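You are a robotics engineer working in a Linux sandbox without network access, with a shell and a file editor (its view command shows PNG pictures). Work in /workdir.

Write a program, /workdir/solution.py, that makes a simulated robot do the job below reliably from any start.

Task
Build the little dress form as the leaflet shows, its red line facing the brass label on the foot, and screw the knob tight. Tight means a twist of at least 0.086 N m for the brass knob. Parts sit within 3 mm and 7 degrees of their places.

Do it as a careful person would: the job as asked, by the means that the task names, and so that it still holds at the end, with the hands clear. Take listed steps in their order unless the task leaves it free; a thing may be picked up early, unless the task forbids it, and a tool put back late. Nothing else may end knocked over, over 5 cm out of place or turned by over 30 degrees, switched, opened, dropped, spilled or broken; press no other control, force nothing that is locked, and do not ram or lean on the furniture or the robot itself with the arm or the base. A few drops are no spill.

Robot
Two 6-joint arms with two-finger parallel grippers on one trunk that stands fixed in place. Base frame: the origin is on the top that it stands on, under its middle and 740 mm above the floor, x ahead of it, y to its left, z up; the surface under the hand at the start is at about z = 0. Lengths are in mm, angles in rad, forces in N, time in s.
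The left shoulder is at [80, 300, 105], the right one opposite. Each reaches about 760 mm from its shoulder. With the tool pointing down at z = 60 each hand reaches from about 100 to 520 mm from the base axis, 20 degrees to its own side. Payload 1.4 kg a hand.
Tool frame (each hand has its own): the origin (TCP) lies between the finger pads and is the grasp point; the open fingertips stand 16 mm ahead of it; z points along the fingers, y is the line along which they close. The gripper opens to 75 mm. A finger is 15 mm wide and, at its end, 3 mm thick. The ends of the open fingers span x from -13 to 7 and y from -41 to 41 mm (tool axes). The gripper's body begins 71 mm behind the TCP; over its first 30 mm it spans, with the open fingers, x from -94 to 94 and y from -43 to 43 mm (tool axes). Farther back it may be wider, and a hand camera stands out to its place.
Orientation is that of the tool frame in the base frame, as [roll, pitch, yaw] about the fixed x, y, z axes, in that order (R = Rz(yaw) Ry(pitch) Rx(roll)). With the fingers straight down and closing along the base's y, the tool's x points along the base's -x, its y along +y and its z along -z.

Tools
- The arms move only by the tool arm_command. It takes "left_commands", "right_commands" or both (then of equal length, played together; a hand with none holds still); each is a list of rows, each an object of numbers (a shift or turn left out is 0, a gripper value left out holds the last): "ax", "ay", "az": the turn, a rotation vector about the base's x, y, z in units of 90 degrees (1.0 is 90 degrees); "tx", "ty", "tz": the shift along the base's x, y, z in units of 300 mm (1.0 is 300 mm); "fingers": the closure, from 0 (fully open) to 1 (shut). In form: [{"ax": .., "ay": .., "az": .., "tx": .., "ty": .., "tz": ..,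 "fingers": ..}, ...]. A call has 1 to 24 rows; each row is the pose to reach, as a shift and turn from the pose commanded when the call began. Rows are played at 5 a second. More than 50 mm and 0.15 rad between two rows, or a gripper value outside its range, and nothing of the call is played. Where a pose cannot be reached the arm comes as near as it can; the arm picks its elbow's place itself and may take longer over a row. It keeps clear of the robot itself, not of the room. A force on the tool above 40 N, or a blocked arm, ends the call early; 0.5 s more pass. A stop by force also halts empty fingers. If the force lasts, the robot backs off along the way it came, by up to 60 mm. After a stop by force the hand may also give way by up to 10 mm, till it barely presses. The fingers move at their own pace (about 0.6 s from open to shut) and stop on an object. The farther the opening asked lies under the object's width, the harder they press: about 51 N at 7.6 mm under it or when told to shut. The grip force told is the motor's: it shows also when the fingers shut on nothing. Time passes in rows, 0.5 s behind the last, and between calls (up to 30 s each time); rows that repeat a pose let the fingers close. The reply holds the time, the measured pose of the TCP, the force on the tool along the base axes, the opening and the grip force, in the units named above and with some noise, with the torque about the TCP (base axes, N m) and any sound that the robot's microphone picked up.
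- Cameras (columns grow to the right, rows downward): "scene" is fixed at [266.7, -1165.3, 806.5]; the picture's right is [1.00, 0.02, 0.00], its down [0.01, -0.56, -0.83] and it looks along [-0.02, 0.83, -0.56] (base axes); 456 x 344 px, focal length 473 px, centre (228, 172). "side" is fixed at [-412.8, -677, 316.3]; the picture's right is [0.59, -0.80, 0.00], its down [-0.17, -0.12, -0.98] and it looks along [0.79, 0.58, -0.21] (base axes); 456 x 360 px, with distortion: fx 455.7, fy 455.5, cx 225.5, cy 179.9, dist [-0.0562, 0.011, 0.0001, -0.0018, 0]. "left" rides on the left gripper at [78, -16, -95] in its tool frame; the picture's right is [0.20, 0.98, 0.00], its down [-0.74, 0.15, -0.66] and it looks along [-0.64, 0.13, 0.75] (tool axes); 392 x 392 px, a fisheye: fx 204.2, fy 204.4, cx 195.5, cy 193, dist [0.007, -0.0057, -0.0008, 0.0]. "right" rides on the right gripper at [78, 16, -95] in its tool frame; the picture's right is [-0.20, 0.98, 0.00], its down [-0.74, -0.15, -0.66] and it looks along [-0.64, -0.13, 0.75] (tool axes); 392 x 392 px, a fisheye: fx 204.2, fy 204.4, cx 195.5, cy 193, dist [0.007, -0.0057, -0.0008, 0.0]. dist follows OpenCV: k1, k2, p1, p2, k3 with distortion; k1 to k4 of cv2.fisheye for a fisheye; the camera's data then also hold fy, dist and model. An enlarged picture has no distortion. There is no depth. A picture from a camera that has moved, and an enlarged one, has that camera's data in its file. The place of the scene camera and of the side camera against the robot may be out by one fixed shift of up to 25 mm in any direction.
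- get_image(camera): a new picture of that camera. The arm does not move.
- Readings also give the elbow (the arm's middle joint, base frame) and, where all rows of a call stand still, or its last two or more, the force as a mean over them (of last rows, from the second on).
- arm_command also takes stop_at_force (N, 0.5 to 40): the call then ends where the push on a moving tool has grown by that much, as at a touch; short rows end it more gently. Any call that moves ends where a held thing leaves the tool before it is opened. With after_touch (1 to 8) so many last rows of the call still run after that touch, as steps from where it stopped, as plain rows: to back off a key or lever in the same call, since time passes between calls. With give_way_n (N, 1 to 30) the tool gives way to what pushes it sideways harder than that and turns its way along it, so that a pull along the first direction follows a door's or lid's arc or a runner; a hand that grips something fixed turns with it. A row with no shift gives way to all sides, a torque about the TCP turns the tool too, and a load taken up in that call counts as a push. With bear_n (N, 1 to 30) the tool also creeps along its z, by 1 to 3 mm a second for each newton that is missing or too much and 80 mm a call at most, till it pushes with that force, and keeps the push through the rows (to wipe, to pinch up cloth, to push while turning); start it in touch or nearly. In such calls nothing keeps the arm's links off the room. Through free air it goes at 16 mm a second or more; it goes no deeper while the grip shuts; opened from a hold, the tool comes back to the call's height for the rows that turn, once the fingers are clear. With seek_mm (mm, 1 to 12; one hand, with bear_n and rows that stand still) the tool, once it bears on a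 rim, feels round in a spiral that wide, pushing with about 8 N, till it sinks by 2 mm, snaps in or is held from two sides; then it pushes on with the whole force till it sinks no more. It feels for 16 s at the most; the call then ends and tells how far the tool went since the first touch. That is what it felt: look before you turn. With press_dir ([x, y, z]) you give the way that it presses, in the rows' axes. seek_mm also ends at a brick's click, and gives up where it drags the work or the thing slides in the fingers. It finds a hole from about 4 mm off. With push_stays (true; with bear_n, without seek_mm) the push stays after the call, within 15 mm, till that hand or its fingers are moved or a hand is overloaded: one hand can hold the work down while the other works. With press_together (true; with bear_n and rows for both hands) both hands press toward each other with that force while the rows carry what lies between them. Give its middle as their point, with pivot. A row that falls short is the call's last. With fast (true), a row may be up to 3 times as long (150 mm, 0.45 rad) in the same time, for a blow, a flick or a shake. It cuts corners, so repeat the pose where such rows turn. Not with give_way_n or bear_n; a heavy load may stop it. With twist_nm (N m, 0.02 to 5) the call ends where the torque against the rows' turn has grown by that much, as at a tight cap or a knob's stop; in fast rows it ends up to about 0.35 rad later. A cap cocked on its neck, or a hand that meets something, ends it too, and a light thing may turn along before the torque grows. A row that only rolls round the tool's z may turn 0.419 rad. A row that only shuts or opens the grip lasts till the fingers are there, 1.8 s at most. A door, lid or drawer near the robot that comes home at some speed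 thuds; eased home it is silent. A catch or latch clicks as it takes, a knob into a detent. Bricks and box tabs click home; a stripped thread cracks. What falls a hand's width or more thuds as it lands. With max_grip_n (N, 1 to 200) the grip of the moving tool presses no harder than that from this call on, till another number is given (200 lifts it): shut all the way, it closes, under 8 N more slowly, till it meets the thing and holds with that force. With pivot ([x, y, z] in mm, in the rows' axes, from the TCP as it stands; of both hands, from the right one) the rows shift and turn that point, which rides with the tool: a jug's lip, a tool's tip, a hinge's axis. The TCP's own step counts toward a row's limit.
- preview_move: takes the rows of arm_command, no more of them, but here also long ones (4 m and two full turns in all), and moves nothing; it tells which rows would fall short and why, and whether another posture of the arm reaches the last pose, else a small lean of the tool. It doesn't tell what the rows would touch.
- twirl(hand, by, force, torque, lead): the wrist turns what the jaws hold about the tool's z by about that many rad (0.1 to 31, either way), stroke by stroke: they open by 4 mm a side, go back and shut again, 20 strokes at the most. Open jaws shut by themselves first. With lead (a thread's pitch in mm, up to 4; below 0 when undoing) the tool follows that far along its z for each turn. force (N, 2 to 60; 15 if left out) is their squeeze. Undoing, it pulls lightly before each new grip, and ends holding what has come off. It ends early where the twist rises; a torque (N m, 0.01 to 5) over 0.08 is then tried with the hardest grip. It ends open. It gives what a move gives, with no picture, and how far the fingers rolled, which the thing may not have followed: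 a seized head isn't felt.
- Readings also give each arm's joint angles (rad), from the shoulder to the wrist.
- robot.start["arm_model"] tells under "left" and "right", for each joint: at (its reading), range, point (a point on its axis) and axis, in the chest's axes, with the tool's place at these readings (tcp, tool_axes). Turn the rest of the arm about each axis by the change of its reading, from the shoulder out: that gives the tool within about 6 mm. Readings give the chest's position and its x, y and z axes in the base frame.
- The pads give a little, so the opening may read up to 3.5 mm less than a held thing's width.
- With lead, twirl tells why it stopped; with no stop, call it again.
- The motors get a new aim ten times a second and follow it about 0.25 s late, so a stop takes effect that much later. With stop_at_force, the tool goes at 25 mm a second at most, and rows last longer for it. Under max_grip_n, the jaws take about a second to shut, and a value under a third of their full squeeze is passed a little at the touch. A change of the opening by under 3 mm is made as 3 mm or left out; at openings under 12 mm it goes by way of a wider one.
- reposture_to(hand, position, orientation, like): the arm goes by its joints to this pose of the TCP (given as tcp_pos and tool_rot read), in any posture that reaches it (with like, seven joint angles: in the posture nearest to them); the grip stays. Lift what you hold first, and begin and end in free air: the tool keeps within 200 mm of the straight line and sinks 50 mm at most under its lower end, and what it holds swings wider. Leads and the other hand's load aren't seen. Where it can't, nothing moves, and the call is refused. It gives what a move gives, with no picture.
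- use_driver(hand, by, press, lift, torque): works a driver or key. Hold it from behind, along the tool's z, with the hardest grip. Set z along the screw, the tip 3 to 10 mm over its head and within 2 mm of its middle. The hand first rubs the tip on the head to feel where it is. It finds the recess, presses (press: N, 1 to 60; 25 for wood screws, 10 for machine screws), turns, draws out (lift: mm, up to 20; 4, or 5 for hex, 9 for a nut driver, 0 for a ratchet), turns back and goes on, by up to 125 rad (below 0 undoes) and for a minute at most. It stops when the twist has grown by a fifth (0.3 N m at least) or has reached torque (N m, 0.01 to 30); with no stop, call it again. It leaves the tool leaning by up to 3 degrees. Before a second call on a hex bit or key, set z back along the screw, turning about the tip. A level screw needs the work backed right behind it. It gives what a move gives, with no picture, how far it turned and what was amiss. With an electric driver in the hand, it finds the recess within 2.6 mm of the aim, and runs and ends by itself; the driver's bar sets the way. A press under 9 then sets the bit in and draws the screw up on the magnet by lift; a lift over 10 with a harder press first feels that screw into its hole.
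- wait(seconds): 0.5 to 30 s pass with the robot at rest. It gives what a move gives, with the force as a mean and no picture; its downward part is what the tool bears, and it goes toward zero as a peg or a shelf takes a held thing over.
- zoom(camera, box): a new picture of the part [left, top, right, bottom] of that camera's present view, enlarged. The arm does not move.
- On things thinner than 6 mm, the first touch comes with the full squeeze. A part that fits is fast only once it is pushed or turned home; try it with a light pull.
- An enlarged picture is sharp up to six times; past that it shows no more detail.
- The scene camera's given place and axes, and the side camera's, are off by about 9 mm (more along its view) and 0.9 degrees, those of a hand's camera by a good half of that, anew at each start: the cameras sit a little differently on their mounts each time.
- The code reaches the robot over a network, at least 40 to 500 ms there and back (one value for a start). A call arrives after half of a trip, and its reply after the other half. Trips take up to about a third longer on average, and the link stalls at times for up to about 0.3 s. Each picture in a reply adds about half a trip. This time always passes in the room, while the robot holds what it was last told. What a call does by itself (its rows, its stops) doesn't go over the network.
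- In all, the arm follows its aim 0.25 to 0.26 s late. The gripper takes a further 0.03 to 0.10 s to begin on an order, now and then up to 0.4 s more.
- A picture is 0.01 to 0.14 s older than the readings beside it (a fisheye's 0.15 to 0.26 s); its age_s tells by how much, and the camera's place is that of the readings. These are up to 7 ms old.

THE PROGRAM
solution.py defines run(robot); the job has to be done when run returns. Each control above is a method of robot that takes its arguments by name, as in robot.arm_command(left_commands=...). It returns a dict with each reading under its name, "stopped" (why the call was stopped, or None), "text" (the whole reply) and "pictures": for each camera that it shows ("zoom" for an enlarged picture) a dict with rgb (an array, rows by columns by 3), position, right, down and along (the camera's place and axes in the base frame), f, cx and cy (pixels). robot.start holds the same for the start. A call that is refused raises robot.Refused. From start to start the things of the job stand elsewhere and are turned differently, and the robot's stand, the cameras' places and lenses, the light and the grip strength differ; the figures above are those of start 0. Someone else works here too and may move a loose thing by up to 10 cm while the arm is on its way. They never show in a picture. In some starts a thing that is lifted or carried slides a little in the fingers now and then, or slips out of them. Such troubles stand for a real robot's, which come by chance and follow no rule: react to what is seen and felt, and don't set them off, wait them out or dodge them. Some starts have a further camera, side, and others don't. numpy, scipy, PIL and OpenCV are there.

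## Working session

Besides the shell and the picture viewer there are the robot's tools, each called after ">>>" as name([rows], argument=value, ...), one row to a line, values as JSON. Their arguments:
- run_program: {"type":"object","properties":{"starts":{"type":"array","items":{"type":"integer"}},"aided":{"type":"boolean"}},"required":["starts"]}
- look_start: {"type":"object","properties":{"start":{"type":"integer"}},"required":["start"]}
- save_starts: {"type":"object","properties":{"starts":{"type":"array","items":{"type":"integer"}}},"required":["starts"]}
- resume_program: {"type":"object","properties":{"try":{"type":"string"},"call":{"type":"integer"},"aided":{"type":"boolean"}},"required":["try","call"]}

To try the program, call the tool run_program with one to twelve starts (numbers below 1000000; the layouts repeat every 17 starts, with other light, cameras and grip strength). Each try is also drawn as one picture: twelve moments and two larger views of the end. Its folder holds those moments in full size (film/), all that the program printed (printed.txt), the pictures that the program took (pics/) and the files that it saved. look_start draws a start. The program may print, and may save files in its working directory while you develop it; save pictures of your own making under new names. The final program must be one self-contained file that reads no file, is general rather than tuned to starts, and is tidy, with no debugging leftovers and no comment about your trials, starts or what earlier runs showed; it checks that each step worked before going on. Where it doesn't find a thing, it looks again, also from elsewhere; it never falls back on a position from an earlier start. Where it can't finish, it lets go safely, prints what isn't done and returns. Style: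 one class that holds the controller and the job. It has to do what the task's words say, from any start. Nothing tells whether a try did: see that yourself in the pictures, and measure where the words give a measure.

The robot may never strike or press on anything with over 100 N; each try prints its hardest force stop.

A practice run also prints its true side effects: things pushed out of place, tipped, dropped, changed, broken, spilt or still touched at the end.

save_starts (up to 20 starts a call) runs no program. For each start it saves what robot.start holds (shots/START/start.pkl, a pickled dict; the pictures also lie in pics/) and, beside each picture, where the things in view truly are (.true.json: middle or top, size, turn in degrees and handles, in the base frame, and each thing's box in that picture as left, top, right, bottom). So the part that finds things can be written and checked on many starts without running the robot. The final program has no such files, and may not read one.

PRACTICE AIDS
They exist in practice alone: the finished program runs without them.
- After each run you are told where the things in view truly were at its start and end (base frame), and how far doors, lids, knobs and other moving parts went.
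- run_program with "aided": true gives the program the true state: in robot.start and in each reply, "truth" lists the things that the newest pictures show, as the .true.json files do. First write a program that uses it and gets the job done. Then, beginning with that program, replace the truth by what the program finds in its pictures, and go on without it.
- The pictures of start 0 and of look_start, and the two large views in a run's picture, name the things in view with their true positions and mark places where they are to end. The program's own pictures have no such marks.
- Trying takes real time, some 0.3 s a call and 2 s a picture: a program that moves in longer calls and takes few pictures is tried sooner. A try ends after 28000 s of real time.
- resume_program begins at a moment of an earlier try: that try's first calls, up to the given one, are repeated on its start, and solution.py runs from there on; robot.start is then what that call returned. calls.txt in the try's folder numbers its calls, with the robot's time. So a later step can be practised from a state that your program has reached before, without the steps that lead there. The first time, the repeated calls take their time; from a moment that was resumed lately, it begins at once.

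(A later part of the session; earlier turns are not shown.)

```bash
cd /workdir; wc -l src/*.py dev/*.py; cat src/a_head.py src/b_math.py src/c_shape.py
```

```text
   122 src/a_head.py
   153 src/b_math.py
   233 src/c_shape.py
   374 src/d_core.py
   257 src/e_plan.py
   194 src/f_find.py
   251 src/g_handle.py
   140 src/h_job.py
    10 src/z_run.py
    23 dev/aid.py
    56 dev/e1.py
    60 dev/e2.py
    22 dev/e3.py
    12 dev/full.py
    57 dev/geo0.py
     2 dev/k1.py
    23 dev/k2.py
    22 dev/k3.py
     9 dev/k4.py
   109 dev/lib0.py
    20 dev/s1.py
    58 dev/tools.py
   118 dev/trace.py
   148 dev/vis.py
    18 dev/x1.py
    24 dev/x2.py
    23 dev/x3.py
     5 dev/x4.py
    21 dev/x5.py
    20 dev/x6.py
    24 dev/x7.py
    13 dev/y1.py
    10 dev/y2.py
    21 dev/y3.py
  2652 total
"""Builds the little dress form on its iron foot and screws the brass knob tight.

The hand cameras match shape models of the parts to their pictures.  One Kalman filter holds the
poses of all parts together with the errors of both arms, so every look also calibrates the arm.
Lengths are in mm, angles in rad, and poses are 4 x 4 matrices.  A part's own frame has its origin
in the middle of its underside, z up, x along its length, and its front toward -y.
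"""
from types import SimpleNamespace as Record

import cv2
import numpy as np
from scipy.spatial import ConvexHull
from scipy.spatial.transform import Rotation

DEG = np.pi / 180
DOWN = np.array([0, 0, -1])

# ---------------------------------------------------------------- the robot

SIDES = {'left': 1, 'right': -1}
JOINT_ZERO = np.array([0, 0, 90, 90, 90, 0]) * DEG
JOINT_LOW = np.array([-2.583, -1.536, 0.035, -1.536, 0.035, -2.059])
JOINT_HIGH = np.array([3.019, 2.059, 3.054, 1.536, 3.107, 2.059])
JOINT_POINTS = np.array([[60, 300, 64], [80, 300, 105], [80, 300, 369], [325, 300, 429], [325, 300, 355],
                         [325, 300, 319.7]])
JOINT_AXES = np.array([[0, 0, -1], [0, 1, 0], [0, 1, 0], [0, 1, 0], [1, 0, 0], [0, 0, 1]])
TOOL_POINT = np.array([281, 300, 188.7])
JOINT_LAG = np.array([7.5, 18, 11, 10, 9.5, 9.5]) * 1e-3  # how far friction keeps a joint behind its aim
JOINT_PLAY = np.array([3, 0.5, 0, 0, 1, 1]) * 1e-3  # how far a link stays behind its motor
CAMERA_MOUNT = {'left': (78, -16, -94.8, -0.5997, -0.4879, 1.3036),
                'right': (78, 16, -94.8, -0.5154, -0.6325, 1.6898)}
# Balls (x, y, z, radius) that fill the left arm's links in their zero posture, the hand and a finger.
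LINK_BALLS = [[(60, 300, 35, 46), (70, 300, 100, 46)], [(80, 300, z, 36) for z in (155, 205, 255, 310, 369)],
              [(105, 300, 405, 38)] + [(x, 300, 429, 35) for x in (150, 195, 240, 285)],
              [(325, 300, 429, 40), (350, 300, 390, 40), (365, 300, 355, 38)], [(325, 300, 345, 36)]]
HAND_BALLS = ([(85, -18, -106, 21), (5, -4, -114, 12), (30, -9, -112, 12), (55, -13, -110, 12), (-44, 0, -108, 34),
               (-44, 0, -140, 34), (-80, 0, -98, 24)] + [(x, y, -74, 18) for x in (-80, -45, -10) for y in (-30, 0, 30)])
FINGER_BALLS = [(2, 2, 13.5, 3.5), (-4, 2, 13.5, 3.5), (0, 4, 3, 5.5), (-12, 4, 2, 5.5), (-1, 7, -12, 8),
                (-22, 7, -10, 8), (-3, 10, -30, 11), (-22, 10, -28, 11), (-42, 10, -30, 11), (-7, 14, -52, 15),
                (-35, 14, -52, 15), (-62, 14, -52, 15), (-85, 14, -56, 15)]
BODY_BALLS = np.array([(70, y, 100, 56) for y in (-300, 300)] + [(64, y, 21, 48) for y in (-375, -300, -225, 225, 300, 375)]
                      + [(26 - 0.39 * z, 0, z, 38) for z in range(0, 600, 40)] + [(-20, 0, 20, 60)])
PARKED = np.array([-0.75, -0.45, 1.35, 0.95, 1.57, 0])
FISHEYE_RIM = 222
OPEN_GAP = 75.0

# What is estimated of each arm: where it lies in the filter's state, its expected value and its spread.
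OFFSETS, STAND, SAG, MOUNT, WOBBLE = slice(0, 6), slice(6, 12), slice(12, 15), slice(15, 21), slice(21, 27)
ARM_MEAN = np.r_[0, 0.008, [0] * 8, -0.019, 0, 1.7e-5, 2.3e-5, 4.5e-5, [0] * 12]
ARM_SPREAD = np.r_[0.008, 0.008, 0.01, 0.055, 0.04, 0.04, 25, 12, 12, 0.003, 0.005, 0.001, [1.5e-5] * 3,
                   3, 3.5, 6, [0.006] * 3, [0.55] * 3, [0.002] * 3]

# ---------------------------------------------------------------- the parts

# Colours as (brightness, red - blue, green - others) in log units against the table's colour:
# the mean, then the lower triangle of the root of the covariance.
PAINTS = {
    'table': (0.15, 0.01, 0.00, 0.204, 0.002, 0.052, 0.000, 0.000, 0.025),
    'cream': (-0.02, 0.45, 0.05, 0.310, 0.010, 0.071, 0.003, 0.005, 0.027),
    'wood': (-0.14, 0.70, 0.05, 0.333, -0.004, 0.085, 0.007, 0.015, 0.034),
    'brown': (-0.64, 0.55, -0.04, 0.350, 0.034, 0.163, 0.005, 0.005, 0.028),
    'yellow': (0.01, 1.12, 0.31, 0.269, -0.142, 0.254, -0.068, 0.105, 0.036),
    'green': (-0.32, 0.10, 0.38, 0.269, 0.043, 0.079, -0.085, -0.067, 0.072),
    'blue': (-0.34, -0.46, -0.11, 0.255, 0.114, 0.164, 0.001, 0.004, 0.027),
    'purple': (-0.27, -0.02, -0.38, 0.265, 0.046, 0.076, 0.065, 0.061, 0.072),
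    'red': (-0.75, 1.07, -0.38, 0.313, -0.051, 0.202, 0.036, -0.097, 0.066),
    'black': (-0.69, 0.22, -0.01, 0.441, 0.025, 0.074, 0.005, 0.004, 0.028),
    'brass': (-0.55, 1.09, 0.26, 0.301, -0.060, 0.304, -0.029, 0.083, 0.051),
    'steel': (-0.32, 0.17, 0.00, 0.532, 0.000, 0.111, 0.001, 0.001, 0.027),
    'label': (-0.06, 1.18, 0.28, 0.202, -0.032, 0.119, -0.009, 0.037, 0.031),
    'hole': (-1.43, 0.84, -0.09, 0.548, -0.085, 0.187, 0.026, 0.007, 0.174),
    'felt': (-0.43, 0.59, -0.25, 0.418, -0.029, 0.194, 0.039, -0.104, 0.043),
    'iron': (-0.66, 0.14, -0.01, 0.273, 0.033, 0.101, 0.000, 0.000, 0.026),
}
PAINT = {name: number for number, name in enumerate(PAINTS)}
PAINT_MEAN = np.array([p[:3] for p in PAINTS.values()], np.float32)
PAINT_WHITEN = np.linalg.inv([[[p[3], 0, 0], [p[4], p[5], 0], p[6:]] for p in PAINTS.values()]).astype(np.float32)
OPPONENT = np.array([[1 / 3, 1 / 3, 1 / 3], [1, 0, -1], [-0.5, 1, -0.5]], np.float32)

# Outlines at several heights: (z, half length, half depth, y of the middle), or (z, radius).
SECTIONS = {
    'seat': ('blue', [(0, 40.1, 27.1, 1), (10, 41.95, 28.65, 1.5), (20.1, 42.75, 29.2, 1.9), (26, 42.85, 29.3, 1.95)]),
    'hip': ('green', [(0, 42.7, 29.15, 2), (11, 41.5, 28.6, 1.75), (22.1, 38.85, 27.2, 1.25), (28, 37.3, 26.3, 1)]),
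    'waist': ('black', [(0, 37.15, 26.1, 1), (10, 33.7, 24.25, 0.55), (20.1, 30.5, 22.2, 0.2), (26, 29.7, 21.7, 0)]),
    'midriff': ('yellow', [(0, 29.4, 21.45, 0), (10, 30.2, 22.25, -0.4), (20.1, 32.1, 24.05, -0.7), (26, 33, 25.1, -1)]),
    'bust': ('purple', [(0, 33.15, 25.05, -1), (12, 35.6, 28.25, -2.45), (24.1, 38, 29.1, -2.8), (30, 38.75, 27.85, -2)]),
}
SHOULDER = [(0, 38.6, 27.6, -2), (9, 41.4, 25.35, -0.25), (17, 43.2, 22.35, 0.9), (23, 39, 19.7, 0.8),
            (28, 28.7, 17.2, 0.5), (31, 17.1, 15.8, 0)]
ORDER = ['foot', 'ring', 'sleeve', 'plate', 'seat', 'hip', 'waist', 'midriff', 'bust', 'shoulder', 'neck', 'disc',
         'knob']
HEIGHT = dict(zip(ORDER, [20, 18, 36, 13, 26, 28, 26, 26, 30, 31, 18, 10, 28]))

SHAPE_SPREAD = np.array([0.04, 0.04, 0.04, 0.002, 0.002, 0.002])  # what the models' own errors add to a fit
FINGER = [(-62, 46, 13, -40), (-20, 23, 8, -17), (0, 13, 4, -7), (16, 6, 1.5, -1)]  # z, half width and thickness, x
ROUND = ('ring', 'sleeve', 'neck', 'disc', 'knob')
KEYED = ORDER[3:10]
PEG = {name: 'foot' if i < 3 else below if i < 9 else 'shoulder' for i, (below, name) in enumerate(zip(ORDER, ORDER[1:]))}
PEG_TIP = {'foot': 83, 'shoulder': 70.5, **{name: HEIGHT[name] + 9.05 for name in ORDER[3:9]}}
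# How a part is gripped by its sides: the height and the y of the pads' middle, and the width there.
GRIP = {'ring': (12.5, 0, 54), 'sleeve': (25, 0, 32), 'plate': (11.5, 0, 54), 'seat': (15, 1.9, 58.6),
        'hip': (13, 1.9, 58), 'waist': (12.5, 0.9, 51.5), 'midriff': (16, -1, 50), 'bust': (16, -2.7, 58.2),
        'shoulder': (12, -1.5, 54), 'neck': (12, 0, 29), 'disc': (11, 0, 31), 'knob': (10.5, 0, 21.6)}
# What marks a part from above: its paint, at which height, the radius within it and the radius beyond it.
MARKS = {'foot': ('iron', 18, 48, 70), 'ring': ('felt', 14, 22, 35), 'sleeve': ('brown', 22, 13, 30),
         'plate': ('brown', 12, 26, 47), 'seat': ('blue', 26, 27, 55), 'hip': ('green', 28, 25, 55),
         'waist': ('black', 26, 21, 50), 'midriff': ('yellow', 26, 24, 46), 'bust': ('purple', 30, 27, 54),
         'shoulder': ('cream', 18, 23, 52), 'neck': ('cream', 11, 12, 23), 'disc': ('brown', 7, 13, 22),
         'knob': ('brass', 11, 8, 21)}
CELL = 3
CELLS = np.stack(np.meshgrid(np.arange(-30, 780, CELL), np.arange(-750, 750, CELL), indexing='ij'), -1)
# The left hand's poses for looking over the table: x, y, and the yaw and tilt in degrees.
SURVEY = [(380, 340, 15, 30), (260, 290, 45, 30), (260, 390, 75, 30), (300, 340, 75, 40), (300, 140, 30, 20),
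          (140, 40, -45, 30), (340, 40, -90, 40), (260, 290, -60, 30)]
HOVER = 40  # how far above a part the hand stops to look at it
ARRIVAL = np.array([26, 21, 16, 12])  # how far above its peg's tip a carried part stops, if the arm reaches that high
ENTERED = 4.2  # how far a part sinks below its peg's tip only if it is on it; the arm yields by less
FELT_GAP = 48.4  # the felt ring would be squashed by a firm grip
KNOB_GAP = 40  # how far the jaws open between two strokes round the knob
TWIST = 0.1  # N m beyond the joints' friction that end a stroke: over tight, and too little to turn the foot
IN_JAWS = np.array([1.2, 1.2, 1.2, 0.03, 0.03, 0.03])  # how far a part may shift as the jaws close on it
ON_STACK = np.array([2, 2, 0.3, 0.012, 0.012, 0.05])  # how far a push may shift a part within the stack's play

# ---------------------------------------------------------------- poses and kinematics

def unit(v):
    return v / (np.linalg.norm(v, axis=-1, keepdims=True) + 1e-12)


def skew(v):
    return np.cross(np.eye(3), v[..., None, :])


def pose(step):
    """The pose for (..., 6) values: a shift and a rotation vector."""
    step = np.asarray(step, float)
    angle = np.linalg.norm(step[..., 3:], axis=-1)[..., None, None]
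    k = skew(unit(step[..., 3:]))
    result = np.zeros(step.shape[:-1] + (4, 4))
    result[..., :3, :3] = np.eye(3) + np.sin(angle) * k + (1 - np.cos(angle)) * k @ k
    result[..., :3, 3] = step[..., :3]
    result[..., 3, 3] = 1
    return result


def step_of(frame):
    """The reverse of pose()."""
    turn = Rotation.from_matrix(frame[..., :3, :3].reshape(-1, 3, 3)).as_rotvec()
    return np.concatenate([frame[..., :3, 3], turn.reshape(frame.shape[:-2] + (3,))], -1)


def at(x=0.0, y=0.0, z=0.0, roll=0.0, pitch=0.0, yaw=0.0):
    """A pose from a shift and a rotation vector, whose parts may be arrays."""
    return pose(np.stack(np.broadcast_arrays(x, y, z, roll, pitch, yaw), -1))


inverse = np.linalg.inv


def carry(frame, points):
    return points @ np.swapaxes(frame[..., :3, :3], -1, -2) + frame[..., None, :3, 3]


def adjoint(frame):
    rot = frame[:3, :3]
    return np.block([[rot, skew(frame[:3, 3]) @ rot], [np.zeros((3, 3)), rot]])


def yaw_of(frame):
    return np.arctan2(frame[..., 1, 0], frame[..., 0, 0])


def tilt_of(frame):
    return np.arccos(np.clip(frame[..., 2, 2], -1, 1))


def wrapped(angle):
    return (angle + np.pi) % (2 * np.pi) - np.pi


def pointing(yaw, tilt):
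    """The tool with its jaws level, pointing down and tilted toward the direction yaw."""
    return at(yaw=yaw) @ at(pitch=np.pi - tilt)


def link_frames(hand, angles):
    """How each of the six links is moved from its zero posture, and lastly the tool's pose."""
    side = SIDES[hand]
    points, axes = JOINT_POINTS * [1, side, 1], JOINT_AXES * [side, 1, side]
    turns = (angles - JOINT_ZERO)[..., None] * axes
    frames = pose(np.concatenate([points + 0 * turns, turns], -1)) @ at(*-points.T)
    for i in range(1, 6):
        frames[..., i, :, :] = frames[..., i - 1, :, :] @ frames[..., i, :, :]
    return np.concatenate([frames, frames[..., 5:, :, :] @ at(*TOOL_POINT * [1, side, 1], pitch=np.pi)], -3)


def tool_at(hand, angles):
    return link_frames(hand, angles)[..., 6, :, :]


def angles_for(hand, tool):
    """Joint angles for tool poses; nan where the arm is too short."""
    side = SIDES[hand]
    rot = tool[..., :3, :3] * [-1, 1, -1]
    wrist = tool[..., :3, 3] + rot @ [44, 0, 166.3] - [60, 300 * side, 105]
    bearing = np.arctan2(wrist[..., 1], wrist[..., 0])
    rot = at(yaw=-bearing)[..., :3, :3] @ rot
    pitch = np.arctan2(rot[..., 0, 2], rot[..., 2, 2])
    out = np.hypot(wrist[..., 0], wrist[..., 1]) - 20 + 74 * np.sin(pitch)
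    up = wrist[..., 2] + 74 * np.cos(pitch)
    upper, fore = 264, np.hypot(245, 60)
    cosine = (out ** 2 + up ** 2 - upper ** 2 - fore ** 2) / (2 * upper * fore)
    bend = np.arccos(np.where(abs(cosine) < 1, cosine, np.nan))
    shoulder = np.arctan2(out, up) - np.arctan2(fore * np.sin(bend), upper + fore * np.cos(bend))
    elbow = bend + np.arctan2(60, 245)
    return np.stack([-side * bearing, shoulder, elbow, wrapped(pitch + np.pi - shoulder - elbow),
                     np.pi / 2 - side * np.arcsin(np.clip(rot[..., 1, 2], -1, 1)),
                     side * np.arctan2(rot[..., 1, 0], rot[..., 1, 1])], -1)


def room_in_joints(angles):
    """How far the joints are from their ends, and the elbow from being stretched."""
    room = np.minimum(angles - JOINT_LOW, JOINT_HIGH - angles).min(-1)
    return np.nan_to_num(np.minimum(room, 0.3 * (angles[..., 2] - 0.3)), nan=-9)


def bent_by(errors, angles):
    """What offsets and gravity add to the joint angles."""
    pitch = np.cumsum(angles[..., 1:4], -1)
    reach = np.stack([264 * np.sin(pitch[..., 0]), 252 * np.sin(pitch[..., 1] - 0.24), 130 * np.sin(pitch[..., 2])], -1)
    sag = errors[..., SAG] * np.cumsum(reach[..., ::-1], -1)[..., ::-1]
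    return errors[..., OFFSETS] + sag @ np.eye(6)[1:4]


def stand_of(hand, errors):
    foot = at(*JOINT_POINTS[0] * [1, SIDES[hand], 1])
    return foot @ pose(errors[..., STAND]) @ inverse(foot)


def true_tool(hand, angles, errors):
    return stand_of(hand, errors) @ tool_at(hand, angles + bent_by(errors, angles)) @ pose(errors[..., WOBBLE])


def true_mount(hand, errors):
    return pose(CAMERA_MOUNT[hand]) @ pose(errors[..., MOUNT])


def arm_balls(hand, angles, gap, load=()):
    """The balls that fill an arm and its load: their middles and radii, from the base outward."""
    mirror = [1, SIDES[hand], 1, 1]
    finger = np.array(FINGER_BALLS) + [0, gap / 2, 0, 0]
    groups = [np.array(balls) * mirror for balls in LINK_BALLS]
    groups.append(np.vstack([np.array(HAND_BALLS) * mirror, finger, finger * [1, -1, 1, 1], *load]))
    frames = link_frames(hand, angles)
    return (np.concatenate([carry(frames[..., i, :, :], balls[:, :3]) for i, balls in zip((0, 1, 2, 3, 4, 6), groups)], -2),
            np.concatenate(groups)[:, 3])


def ball_gaps(first, first_radii, second, second_radii):
    """The least distance between two sets of balls."""
    square = ((first ** 2).sum(-1)[..., None] + (second ** 2).sum(-1)[..., None, :]
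              - 2 * first @ np.swapaxes(second, -1, -2))
    return (np.sqrt(square.clip(0)) - first_radii[:, None] - second_radii).min((-2, -1))



def runs_of(flags):
    """The first index of each run of true flags, and the one after its last."""
    return np.flatnonzero(np.diff(np.r_[0, flags, 0])).reshape(-1, 2)


def on_table(frame, shift, turn):
    """The spread, in its own axes, of a part that may be shifted and turned on the table."""
    up = np.abs(frame[2, :3])
    return np.r_[0.05 + shift * np.sqrt(1 - up.clip(max=1) ** 2), 0.001 + turn * up]

# ---------------------------------------------------------------- shape models

def oval(power=2.0, count=40):
    """Unit outline of a superellipse; its last and first points lie either side of the front."""
    t = (np.arange(count) + 0.5) * 2 * np.pi / count - np.pi / 2
    c = np.c_[np.cos(t), np.sin(t)]
    return c / ((np.abs(c) ** power).sum(1) ** (1 / power))[:, None]


def oblong(bevel_x=1e-3, bevel_y=1e-3):
    """Unit outline of a rectangle with cut corners."""
    x, y = 1 - bevel_x, 1 - bevel_y
    return np.array([[x, -1], [1, -y], [1, y], [x, 1], [-x, 1], [-1, y], [-1, -y], [-x, -1]])


def loft(rings, paints, outline, creases=(), stripe=None):
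    """A nearly convex solid through the rings, with one paint for each band from bottom to top."""
    rings = np.array([list(r) + [r[1], 0, 0][len(r) - 2:] for r in rings], float)
    ends = rings[[0, -1]] * [1, 1e-3, 1e-3, 1, 1]
    z, a, b, y, x = np.vstack([ends[0], rings, ends[1]]).T[:, :, None]
    grid = np.stack([x + a * outline[:, 0], y + b * outline[:, 1], z + 0 * outline[:, 0]], -1)
    rows, count = grid.shape[:2]
    paints = [paints] * (rows - 1) if isinstance(paints, str) else paints
    paint = np.repeat([[PAINT[p]] for p in paints], count, axis=1)
    if stripe:
        grid[1:stripe + 1, [0, -1], 0] = 2, -2
        paint[1:stripe, -1] = PAINT['red']
    after = np.roll(grid, -1, 1)
    normals = np.cross(after[:-1] - grid[1:], after[1:] - grid[:-1]).reshape(-1, 3)
    index = np.arange(rows * count).reshape(rows, count)
    around = np.stack([index[1:-1], np.roll(index, -1, 1)[1:-1], index[:-2], index[1:-1]], -1).reshape(-1, 4)
    upward = np.stack([index[:-1], index[1:], np.roll(index, 1, 1)[:-1], index[:-1]], -1).reshape(-1, 4)
    edges = np.vstack([around, upward])
    points, paint = grid.reshape(-1, 3), paint.ravel()
    marked = paint[edges[:, 2]] != paint[edges[:, 3]]
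    marked[:len(around)] |= np.isin(around[:, 0] // count - 1, creases)
    planes = ConvexHull(points).equations
    middle = (points.min(0) + points.max(0)) / 2
    return Record(points=points, normals=unit(normals), areas=np.linalg.norm(normals, axis=1) / 2, paints=paint,
                  centres=((grid[:-1] + grid[1:] + after[:-1] + after[1:]) / 4).reshape(-1, 3),
                  ends=edges[:, :2], faces=edges[:, 2:], marked=marked, middle=middle,
                  half=points.max(0) - middle,
                  planes=planes[np.unique(np.round(planes * [12, 12, 12, 1]), axis=0, return_index=True)[1]],
                  radius=np.linalg.norm(points - middle, axis=1).max())


def part_shapes():
    """The solids that make up each part."""
    def tenon(z):
        return loft([(z, 10.95, 5.95), (z + 8.5, 10.95, 5.95), (z + 9.05, 10.35, 5.35)], 'wood', oblong(0.06, 0.1))

    def bored(hole, rings, paint, crease=True):
        return loft([(0, hole)] + rings + [(rings[-1][0], hole)], ['hole'] + [paint] * (len(rings) + 1) + ['hole'],
                    oval(2, 32), [len(rings)] if crease else [])

    shapes = {name: [loft(rings, [paint, 'cream', 'cream', paint, paint], oval(2.39), stripe=4), tenon(rings[-1][0])]
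              for name, (paint, rings) in SECTIONS.items()}
    shapes['foot'] = [loft([(0.3, 59.7), (15.5, 59.7), (16.4, 58.7), (19.5, 54.3)], 'iron', oval(2, 64)),
                      loft([(19.5, 4.82), (82.4, 4.82), (83, 4.2)], 'steel', oblong(0.1, 0.1)),
                      loft([(20.5, 22.4, 5.83, -41.65), (20.6, 22.4, 5.83, -41.65)], 'label', oblong())]
    shapes['ring'] = [bored(7.3, [(0, 24), (3.8, 26.85), (12.4, 27), (18, 23.1)], 'felt')]
    shapes['sleeve'] = [loft([(0, 15.95), (4.9, 15.95), (8, 13.55)], 'brown', oval(2, 32)),
                        loft([(8, 13.55), (14, 15.9), (19, 16), (24, 15.4), (28, 13.55)], 'brown', oval(2, 32)),
                        loft([(28, 13.55), (30.9, 15.95), (36, 16), (36, 7.35)], ['brown'] * 4 + ['hole'],
                             oval(2, 32), [2])]
    shapes['plate'] = [loft([(0, 39.95, 26.95), (13, 39.95, 26.95)], 'brown', oval(2.39), [1]), tenon(13)]
    shapes['shoulder'] = [loft(SHOULDER, 'cream', oval(2.38), stripe=6),
                          loft([(31, 2.76), (69.9, 2.76), (70.5, 2.16)], 'steel', oval(2, 12))]
    shapes['stud'] = shapes['shoulder'][1:]
    shapes['neck'] = [bored(3.3, [(0, 14.85), (6, 13.8), (12, 13.2), (18, 13.1)], 'cream')]
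    shapes['disc'] = [bored(3.25, [(0, 15.15), (8.5, 15.5), (9.9, 14.4)], 'brown', False)]
    shapes['knob'] = [loft([(0, 3.15), (0, 10.8), (15.5, 10.8), (16.8, 9.5)], ['hole'] + ['brass'] * 4, oval(2, 24)),
                      loft([(16.8, 2.9), (20.3, 7.1), (23, 7.2), (28, 2)], 'brass', oval(2, 16))]
    return shapes


def resting_poses(name):
    """Poses about a spot on the table from which to start fitting a part."""
    turns = at(yaw=np.arange(0, 360 if name in ('foot', 'knob') else 180, 30) * DEG)
    if name == 'knob':
        return [*turns @ at(z=GRIP[name][2] / 2, pitch=90 * DEG) @ at(z=-12), np.eye(4)]
    return turns[:1] if name in ROUND else turns


def opening(width):
    """How far the jaws open to take something of that width."""
    return np.minimum(OPEN_GAP, width + 22)


def corner_distance(first, second):
    """The distance from a square corner, given those from its two faces; negative inside."""
    return np.hypot(first.clip(0), second.clip(0)) + np.maximum(first, second).clip(max=0)


def distance_to(solid, points):
    """Roughly how far points (in its own frame) are from a solid."""
    offset, radius = np.abs(points - solid.middle), solid.half[:2].min()
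    aside = np.linalg.norm((offset[..., :2] - solid.half[:2] + radius).clip(0), axis=-1) - radius
    return corner_distance(aside, offset[..., 2] - solid.half[2])


def filling(solid):
    """Balls that fill a solid."""
    lines = [np.linspace(-h, h, int(h / 9) + 1 + (h > 2)) for h in (solid.half - 8).clip(0)]
    points = solid.middle + np.stack(np.meshgrid(*lines), -1).reshape(-1, 3)
    return np.c_[points, np.full(len(points), 9)]


def hides(solid, eye, points, grow=-0.35):
    """Which of the points lie behind the solid, seen from the eye (all in its own frame)."""
    ray = points - eye
    t = np.clip(ray @ (solid.middle - eye) / (ray * ray).sum(1), 0, 1)
    near = np.linalg.norm(eye + t[:, None] * ray - solid.middle, axis=1) < solid.radius + max(grow, 0)
    hidden = np.zeros(len(points), bool)
    if near.any():
        slope = ray[near] @ solid.planes[:, :3].T
        cut = (grow - solid.planes[:, 3] - solid.planes[:, :3] @ eye) / np.where(slope == 0, 1e-9, slope)
        hidden[near] = np.where(slope < 0, cut, 0).max(1) < np.where(slope >= 0, cut, 1).min(1).clip(max=1)
    return hidden


def edge_samples(solid, eye, spacing):
    """Points on the outline and the marked lines as seen from the eye, about `spacing` rad apart."""
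    facing = (solid.normals * unit(eye - solid.centres)).sum(1)[solid.faces]
    rim = (facing[:, 0] > 0) != (facing[:, 1] > 0)
    chosen = np.flatnonzero(rim | (solid.marked & (facing.min(1) > 0.12)))
    a, b = solid.points[solid.ends[chosen, 0]], solid.points[solid.ends[chosen, 1]]
    run = np.r_[0, np.cumsum(np.linalg.norm(unit(a - eye) - unit(b - eye), axis=1))]
    stops = np.arange(spacing / 2, run[-1], spacing)
    k = np.searchsorted(run, stops) - 1
    share = ((stops - run[k]) / (run[k + 1] - run[k]))[:, None]
    edge = chosen[k]
    faces = np.where((facing[edge, 0] > 0)[:, None], solid.faces[edge], solid.faces[edge, ::-1])
    along = unit(b - a)[k]
    across = solid.centres[faces[:, 1]] - solid.centres[faces[:, 0]]
    across -= along * (across * along).sum(1, keepdims=True)
    return dict(point=a[k] + share * (b - a)[k], along=along,
                outward=unit(np.where(rim[edge, None], solid.normals[faces].sum(1), across)),
                inner=solid.paints[faces[:, 0]], outer=np.where(rim[edge], -1, solid.paints[faces[:, 1]]))


# ---------------------------------------------------------------- pictures

def log_colour(rgb):
    return np.log(cv2.GaussianBlur(rgb.astype(np.float32), (0, 0), 0.6) + 8) @ OPPONENT.T


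def as_picture(data, table):
    """A hand camera's picture with its lens, its colours against the table's, and how blown out they are."""
    blown = ((data['rgb'].max(-1) - 232.0) / 18).clip(0, 1)
    return Record(rgb=data['rgb'], colour=np.dstack([log_colour(data['rgb']) - table, blown]).astype(np.float32),
                  focal=np.array([data['f'], data.get('fy', data['f'])]),
                  centre=np.array([data['cx'], data['cy']]) - 0.5, size=np.array(data['rgb'].shape[1::-1]),
                  lens=[*data['dist'][::-1], 1] if data.get('model') == 'fisheye' else None)


def project(picture, points):
    """Pixels of points given in the camera's frame."""
    if picture.lens is None:
        return points[..., :2] / np.maximum(points[..., 2:], 1) * picture.focal + picture.centre
    r = np.linalg.norm(points[..., :2], axis=-1, keepdims=True) + 1e-9
    t = np.arctan2(r, points[..., 2:])
    return points[..., :2] * t * np.polyval(picture.lens, t * t) / r * picture.focal + picture.centre


def rays(picture, pixels):
    xy = (pixels - picture.centre) / picture.focal
    if picture.lens is None:
        return unit(np.c_[xy, np.ones(len(xy))])
    r = t = np.linalg.norm(xy, axis=1) + 1e-9
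    for _ in range(4):
        t = r / np.polyval(picture.lens, t * t)
    return np.c_[xy * (np.sin(t) / r)[:, None], np.cos(t)]


def shows(picture, pixels, border=3):
    inside = ((pixels > border) & (pixels < picture.size - 1 - border)).all(-1)
    if picture.lens is not None:
        inside &= np.linalg.norm(pixels - picture.centre, axis=-1) < FISHEYE_RIM - border
    return inside


def sample(image, pixels):
    flat = pixels.reshape(len(pixels), -1, 2).astype(np.float32)
    found = cv2.remap(image, flat, None, cv2.INTER_LINEAR, borderMode=cv2.BORDER_REPLICATE)
    return found.reshape(pixels.shape[:-1] + image.shape[2:])


def from_above(picture, camera, layers, height):
    """The layers of a picture, drawn on the table's cells as if all they show were at that height."""
    pixels = project(picture, carry(inverse(camera), np.dstack([CELLS, np.full(CELLS.shape[:2], height)])))
    return np.moveaxis(sample(layers, pixels) * shows(picture, pixels)[..., None], -1, 0).astype(np.float32)


def ring_mean(cells, inner, outer):
    steps = np.arange(-(outer // CELL), outer // CELL + 1) * CELL
    radius = np.hypot(*np.meshgrid(steps, steps))
    ring = (radius >= inner) & (radius <= outer)
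    return cv2.filter2D(cells, -1, ring / ring.sum())


def misfit(colour, paint):
    """Squared distance of (n, m, 3) colours from one paint, or from n paints."""
    off = colour[..., :3] - PAINT_MEAN[paint][..., None, :]
    off[..., 0] = np.maximum(off[..., 0], 0.35 * off[..., 0] - 0.4)  # shadows may be deep
    off[..., 1:] *= 1 - colour[..., 3:] * (off[..., 1:2] < 0)  # glare bleaches a warm tint
    return ((off @ np.swapaxes(PAINT_WHITEN[paint], -1, -2)) ** 2).sum(-1)


def likeness(colour, paint, limit=9):
    return 1 / (1 + (misfit(colour, paint) / limit) ** 3)


def find_edges(picture, edges, reach):
    """The likeliest edges along each normal: their offsets in pixels and their scores."""
    gap = 3 if picture.lens is None else 2
    steps = np.arange(-reach - gap - 1, reach + gap + 2)
    side = edges.normal[:, None, ::-1] * [1, -1]
    line = edges.pixel[:, None] + steps[:, None] * edges.normal[:, None]
    colour = sum(sample(picture.colour, line + s * side) for s in (-1.2, 0, 1.2)) / 3
    first = likeness(colour, edges.inner)
    second = np.where((edges.outer < 0)[:, None], 1 - 0.7 * first, likeness(colour, edges.outer))
    light = np.exp(colour[..., :1] * 0.5)
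    tone = np.concatenate([light * 2, colour[..., 1:3] * light * [1.2, 1.6]], -1)
    slope = np.linalg.norm(tone[:, 2:] - tone[:, :-2], axis=-1)[:, gap - 1:1 - gap]
    left, mid, right = slope[:, :-2], slope[:, 1:-1], slope[:, 2:]
    score = (mid > left) * (mid >= right) * mid ** 2 / (mid ** 2 + 0.08 ** 2) * (mid > 0.03)
    score *= first[:, 1:-2 * gap - 1] * second[:, 2 * gap + 1:-1] * shows(picture, line[:, gap + 1:-gap - 1], gap + 1)
    offset = steps[gap + 1:-gap - 1] + 0.5 * (left - right) / np.minimum(left - 2 * mid + right, -1e-6)
    best = np.argsort(-score, axis=1)[:, :4]
    return np.take_along_axis(offset, best, 1), np.take_along_axis(score, best, 1)
```

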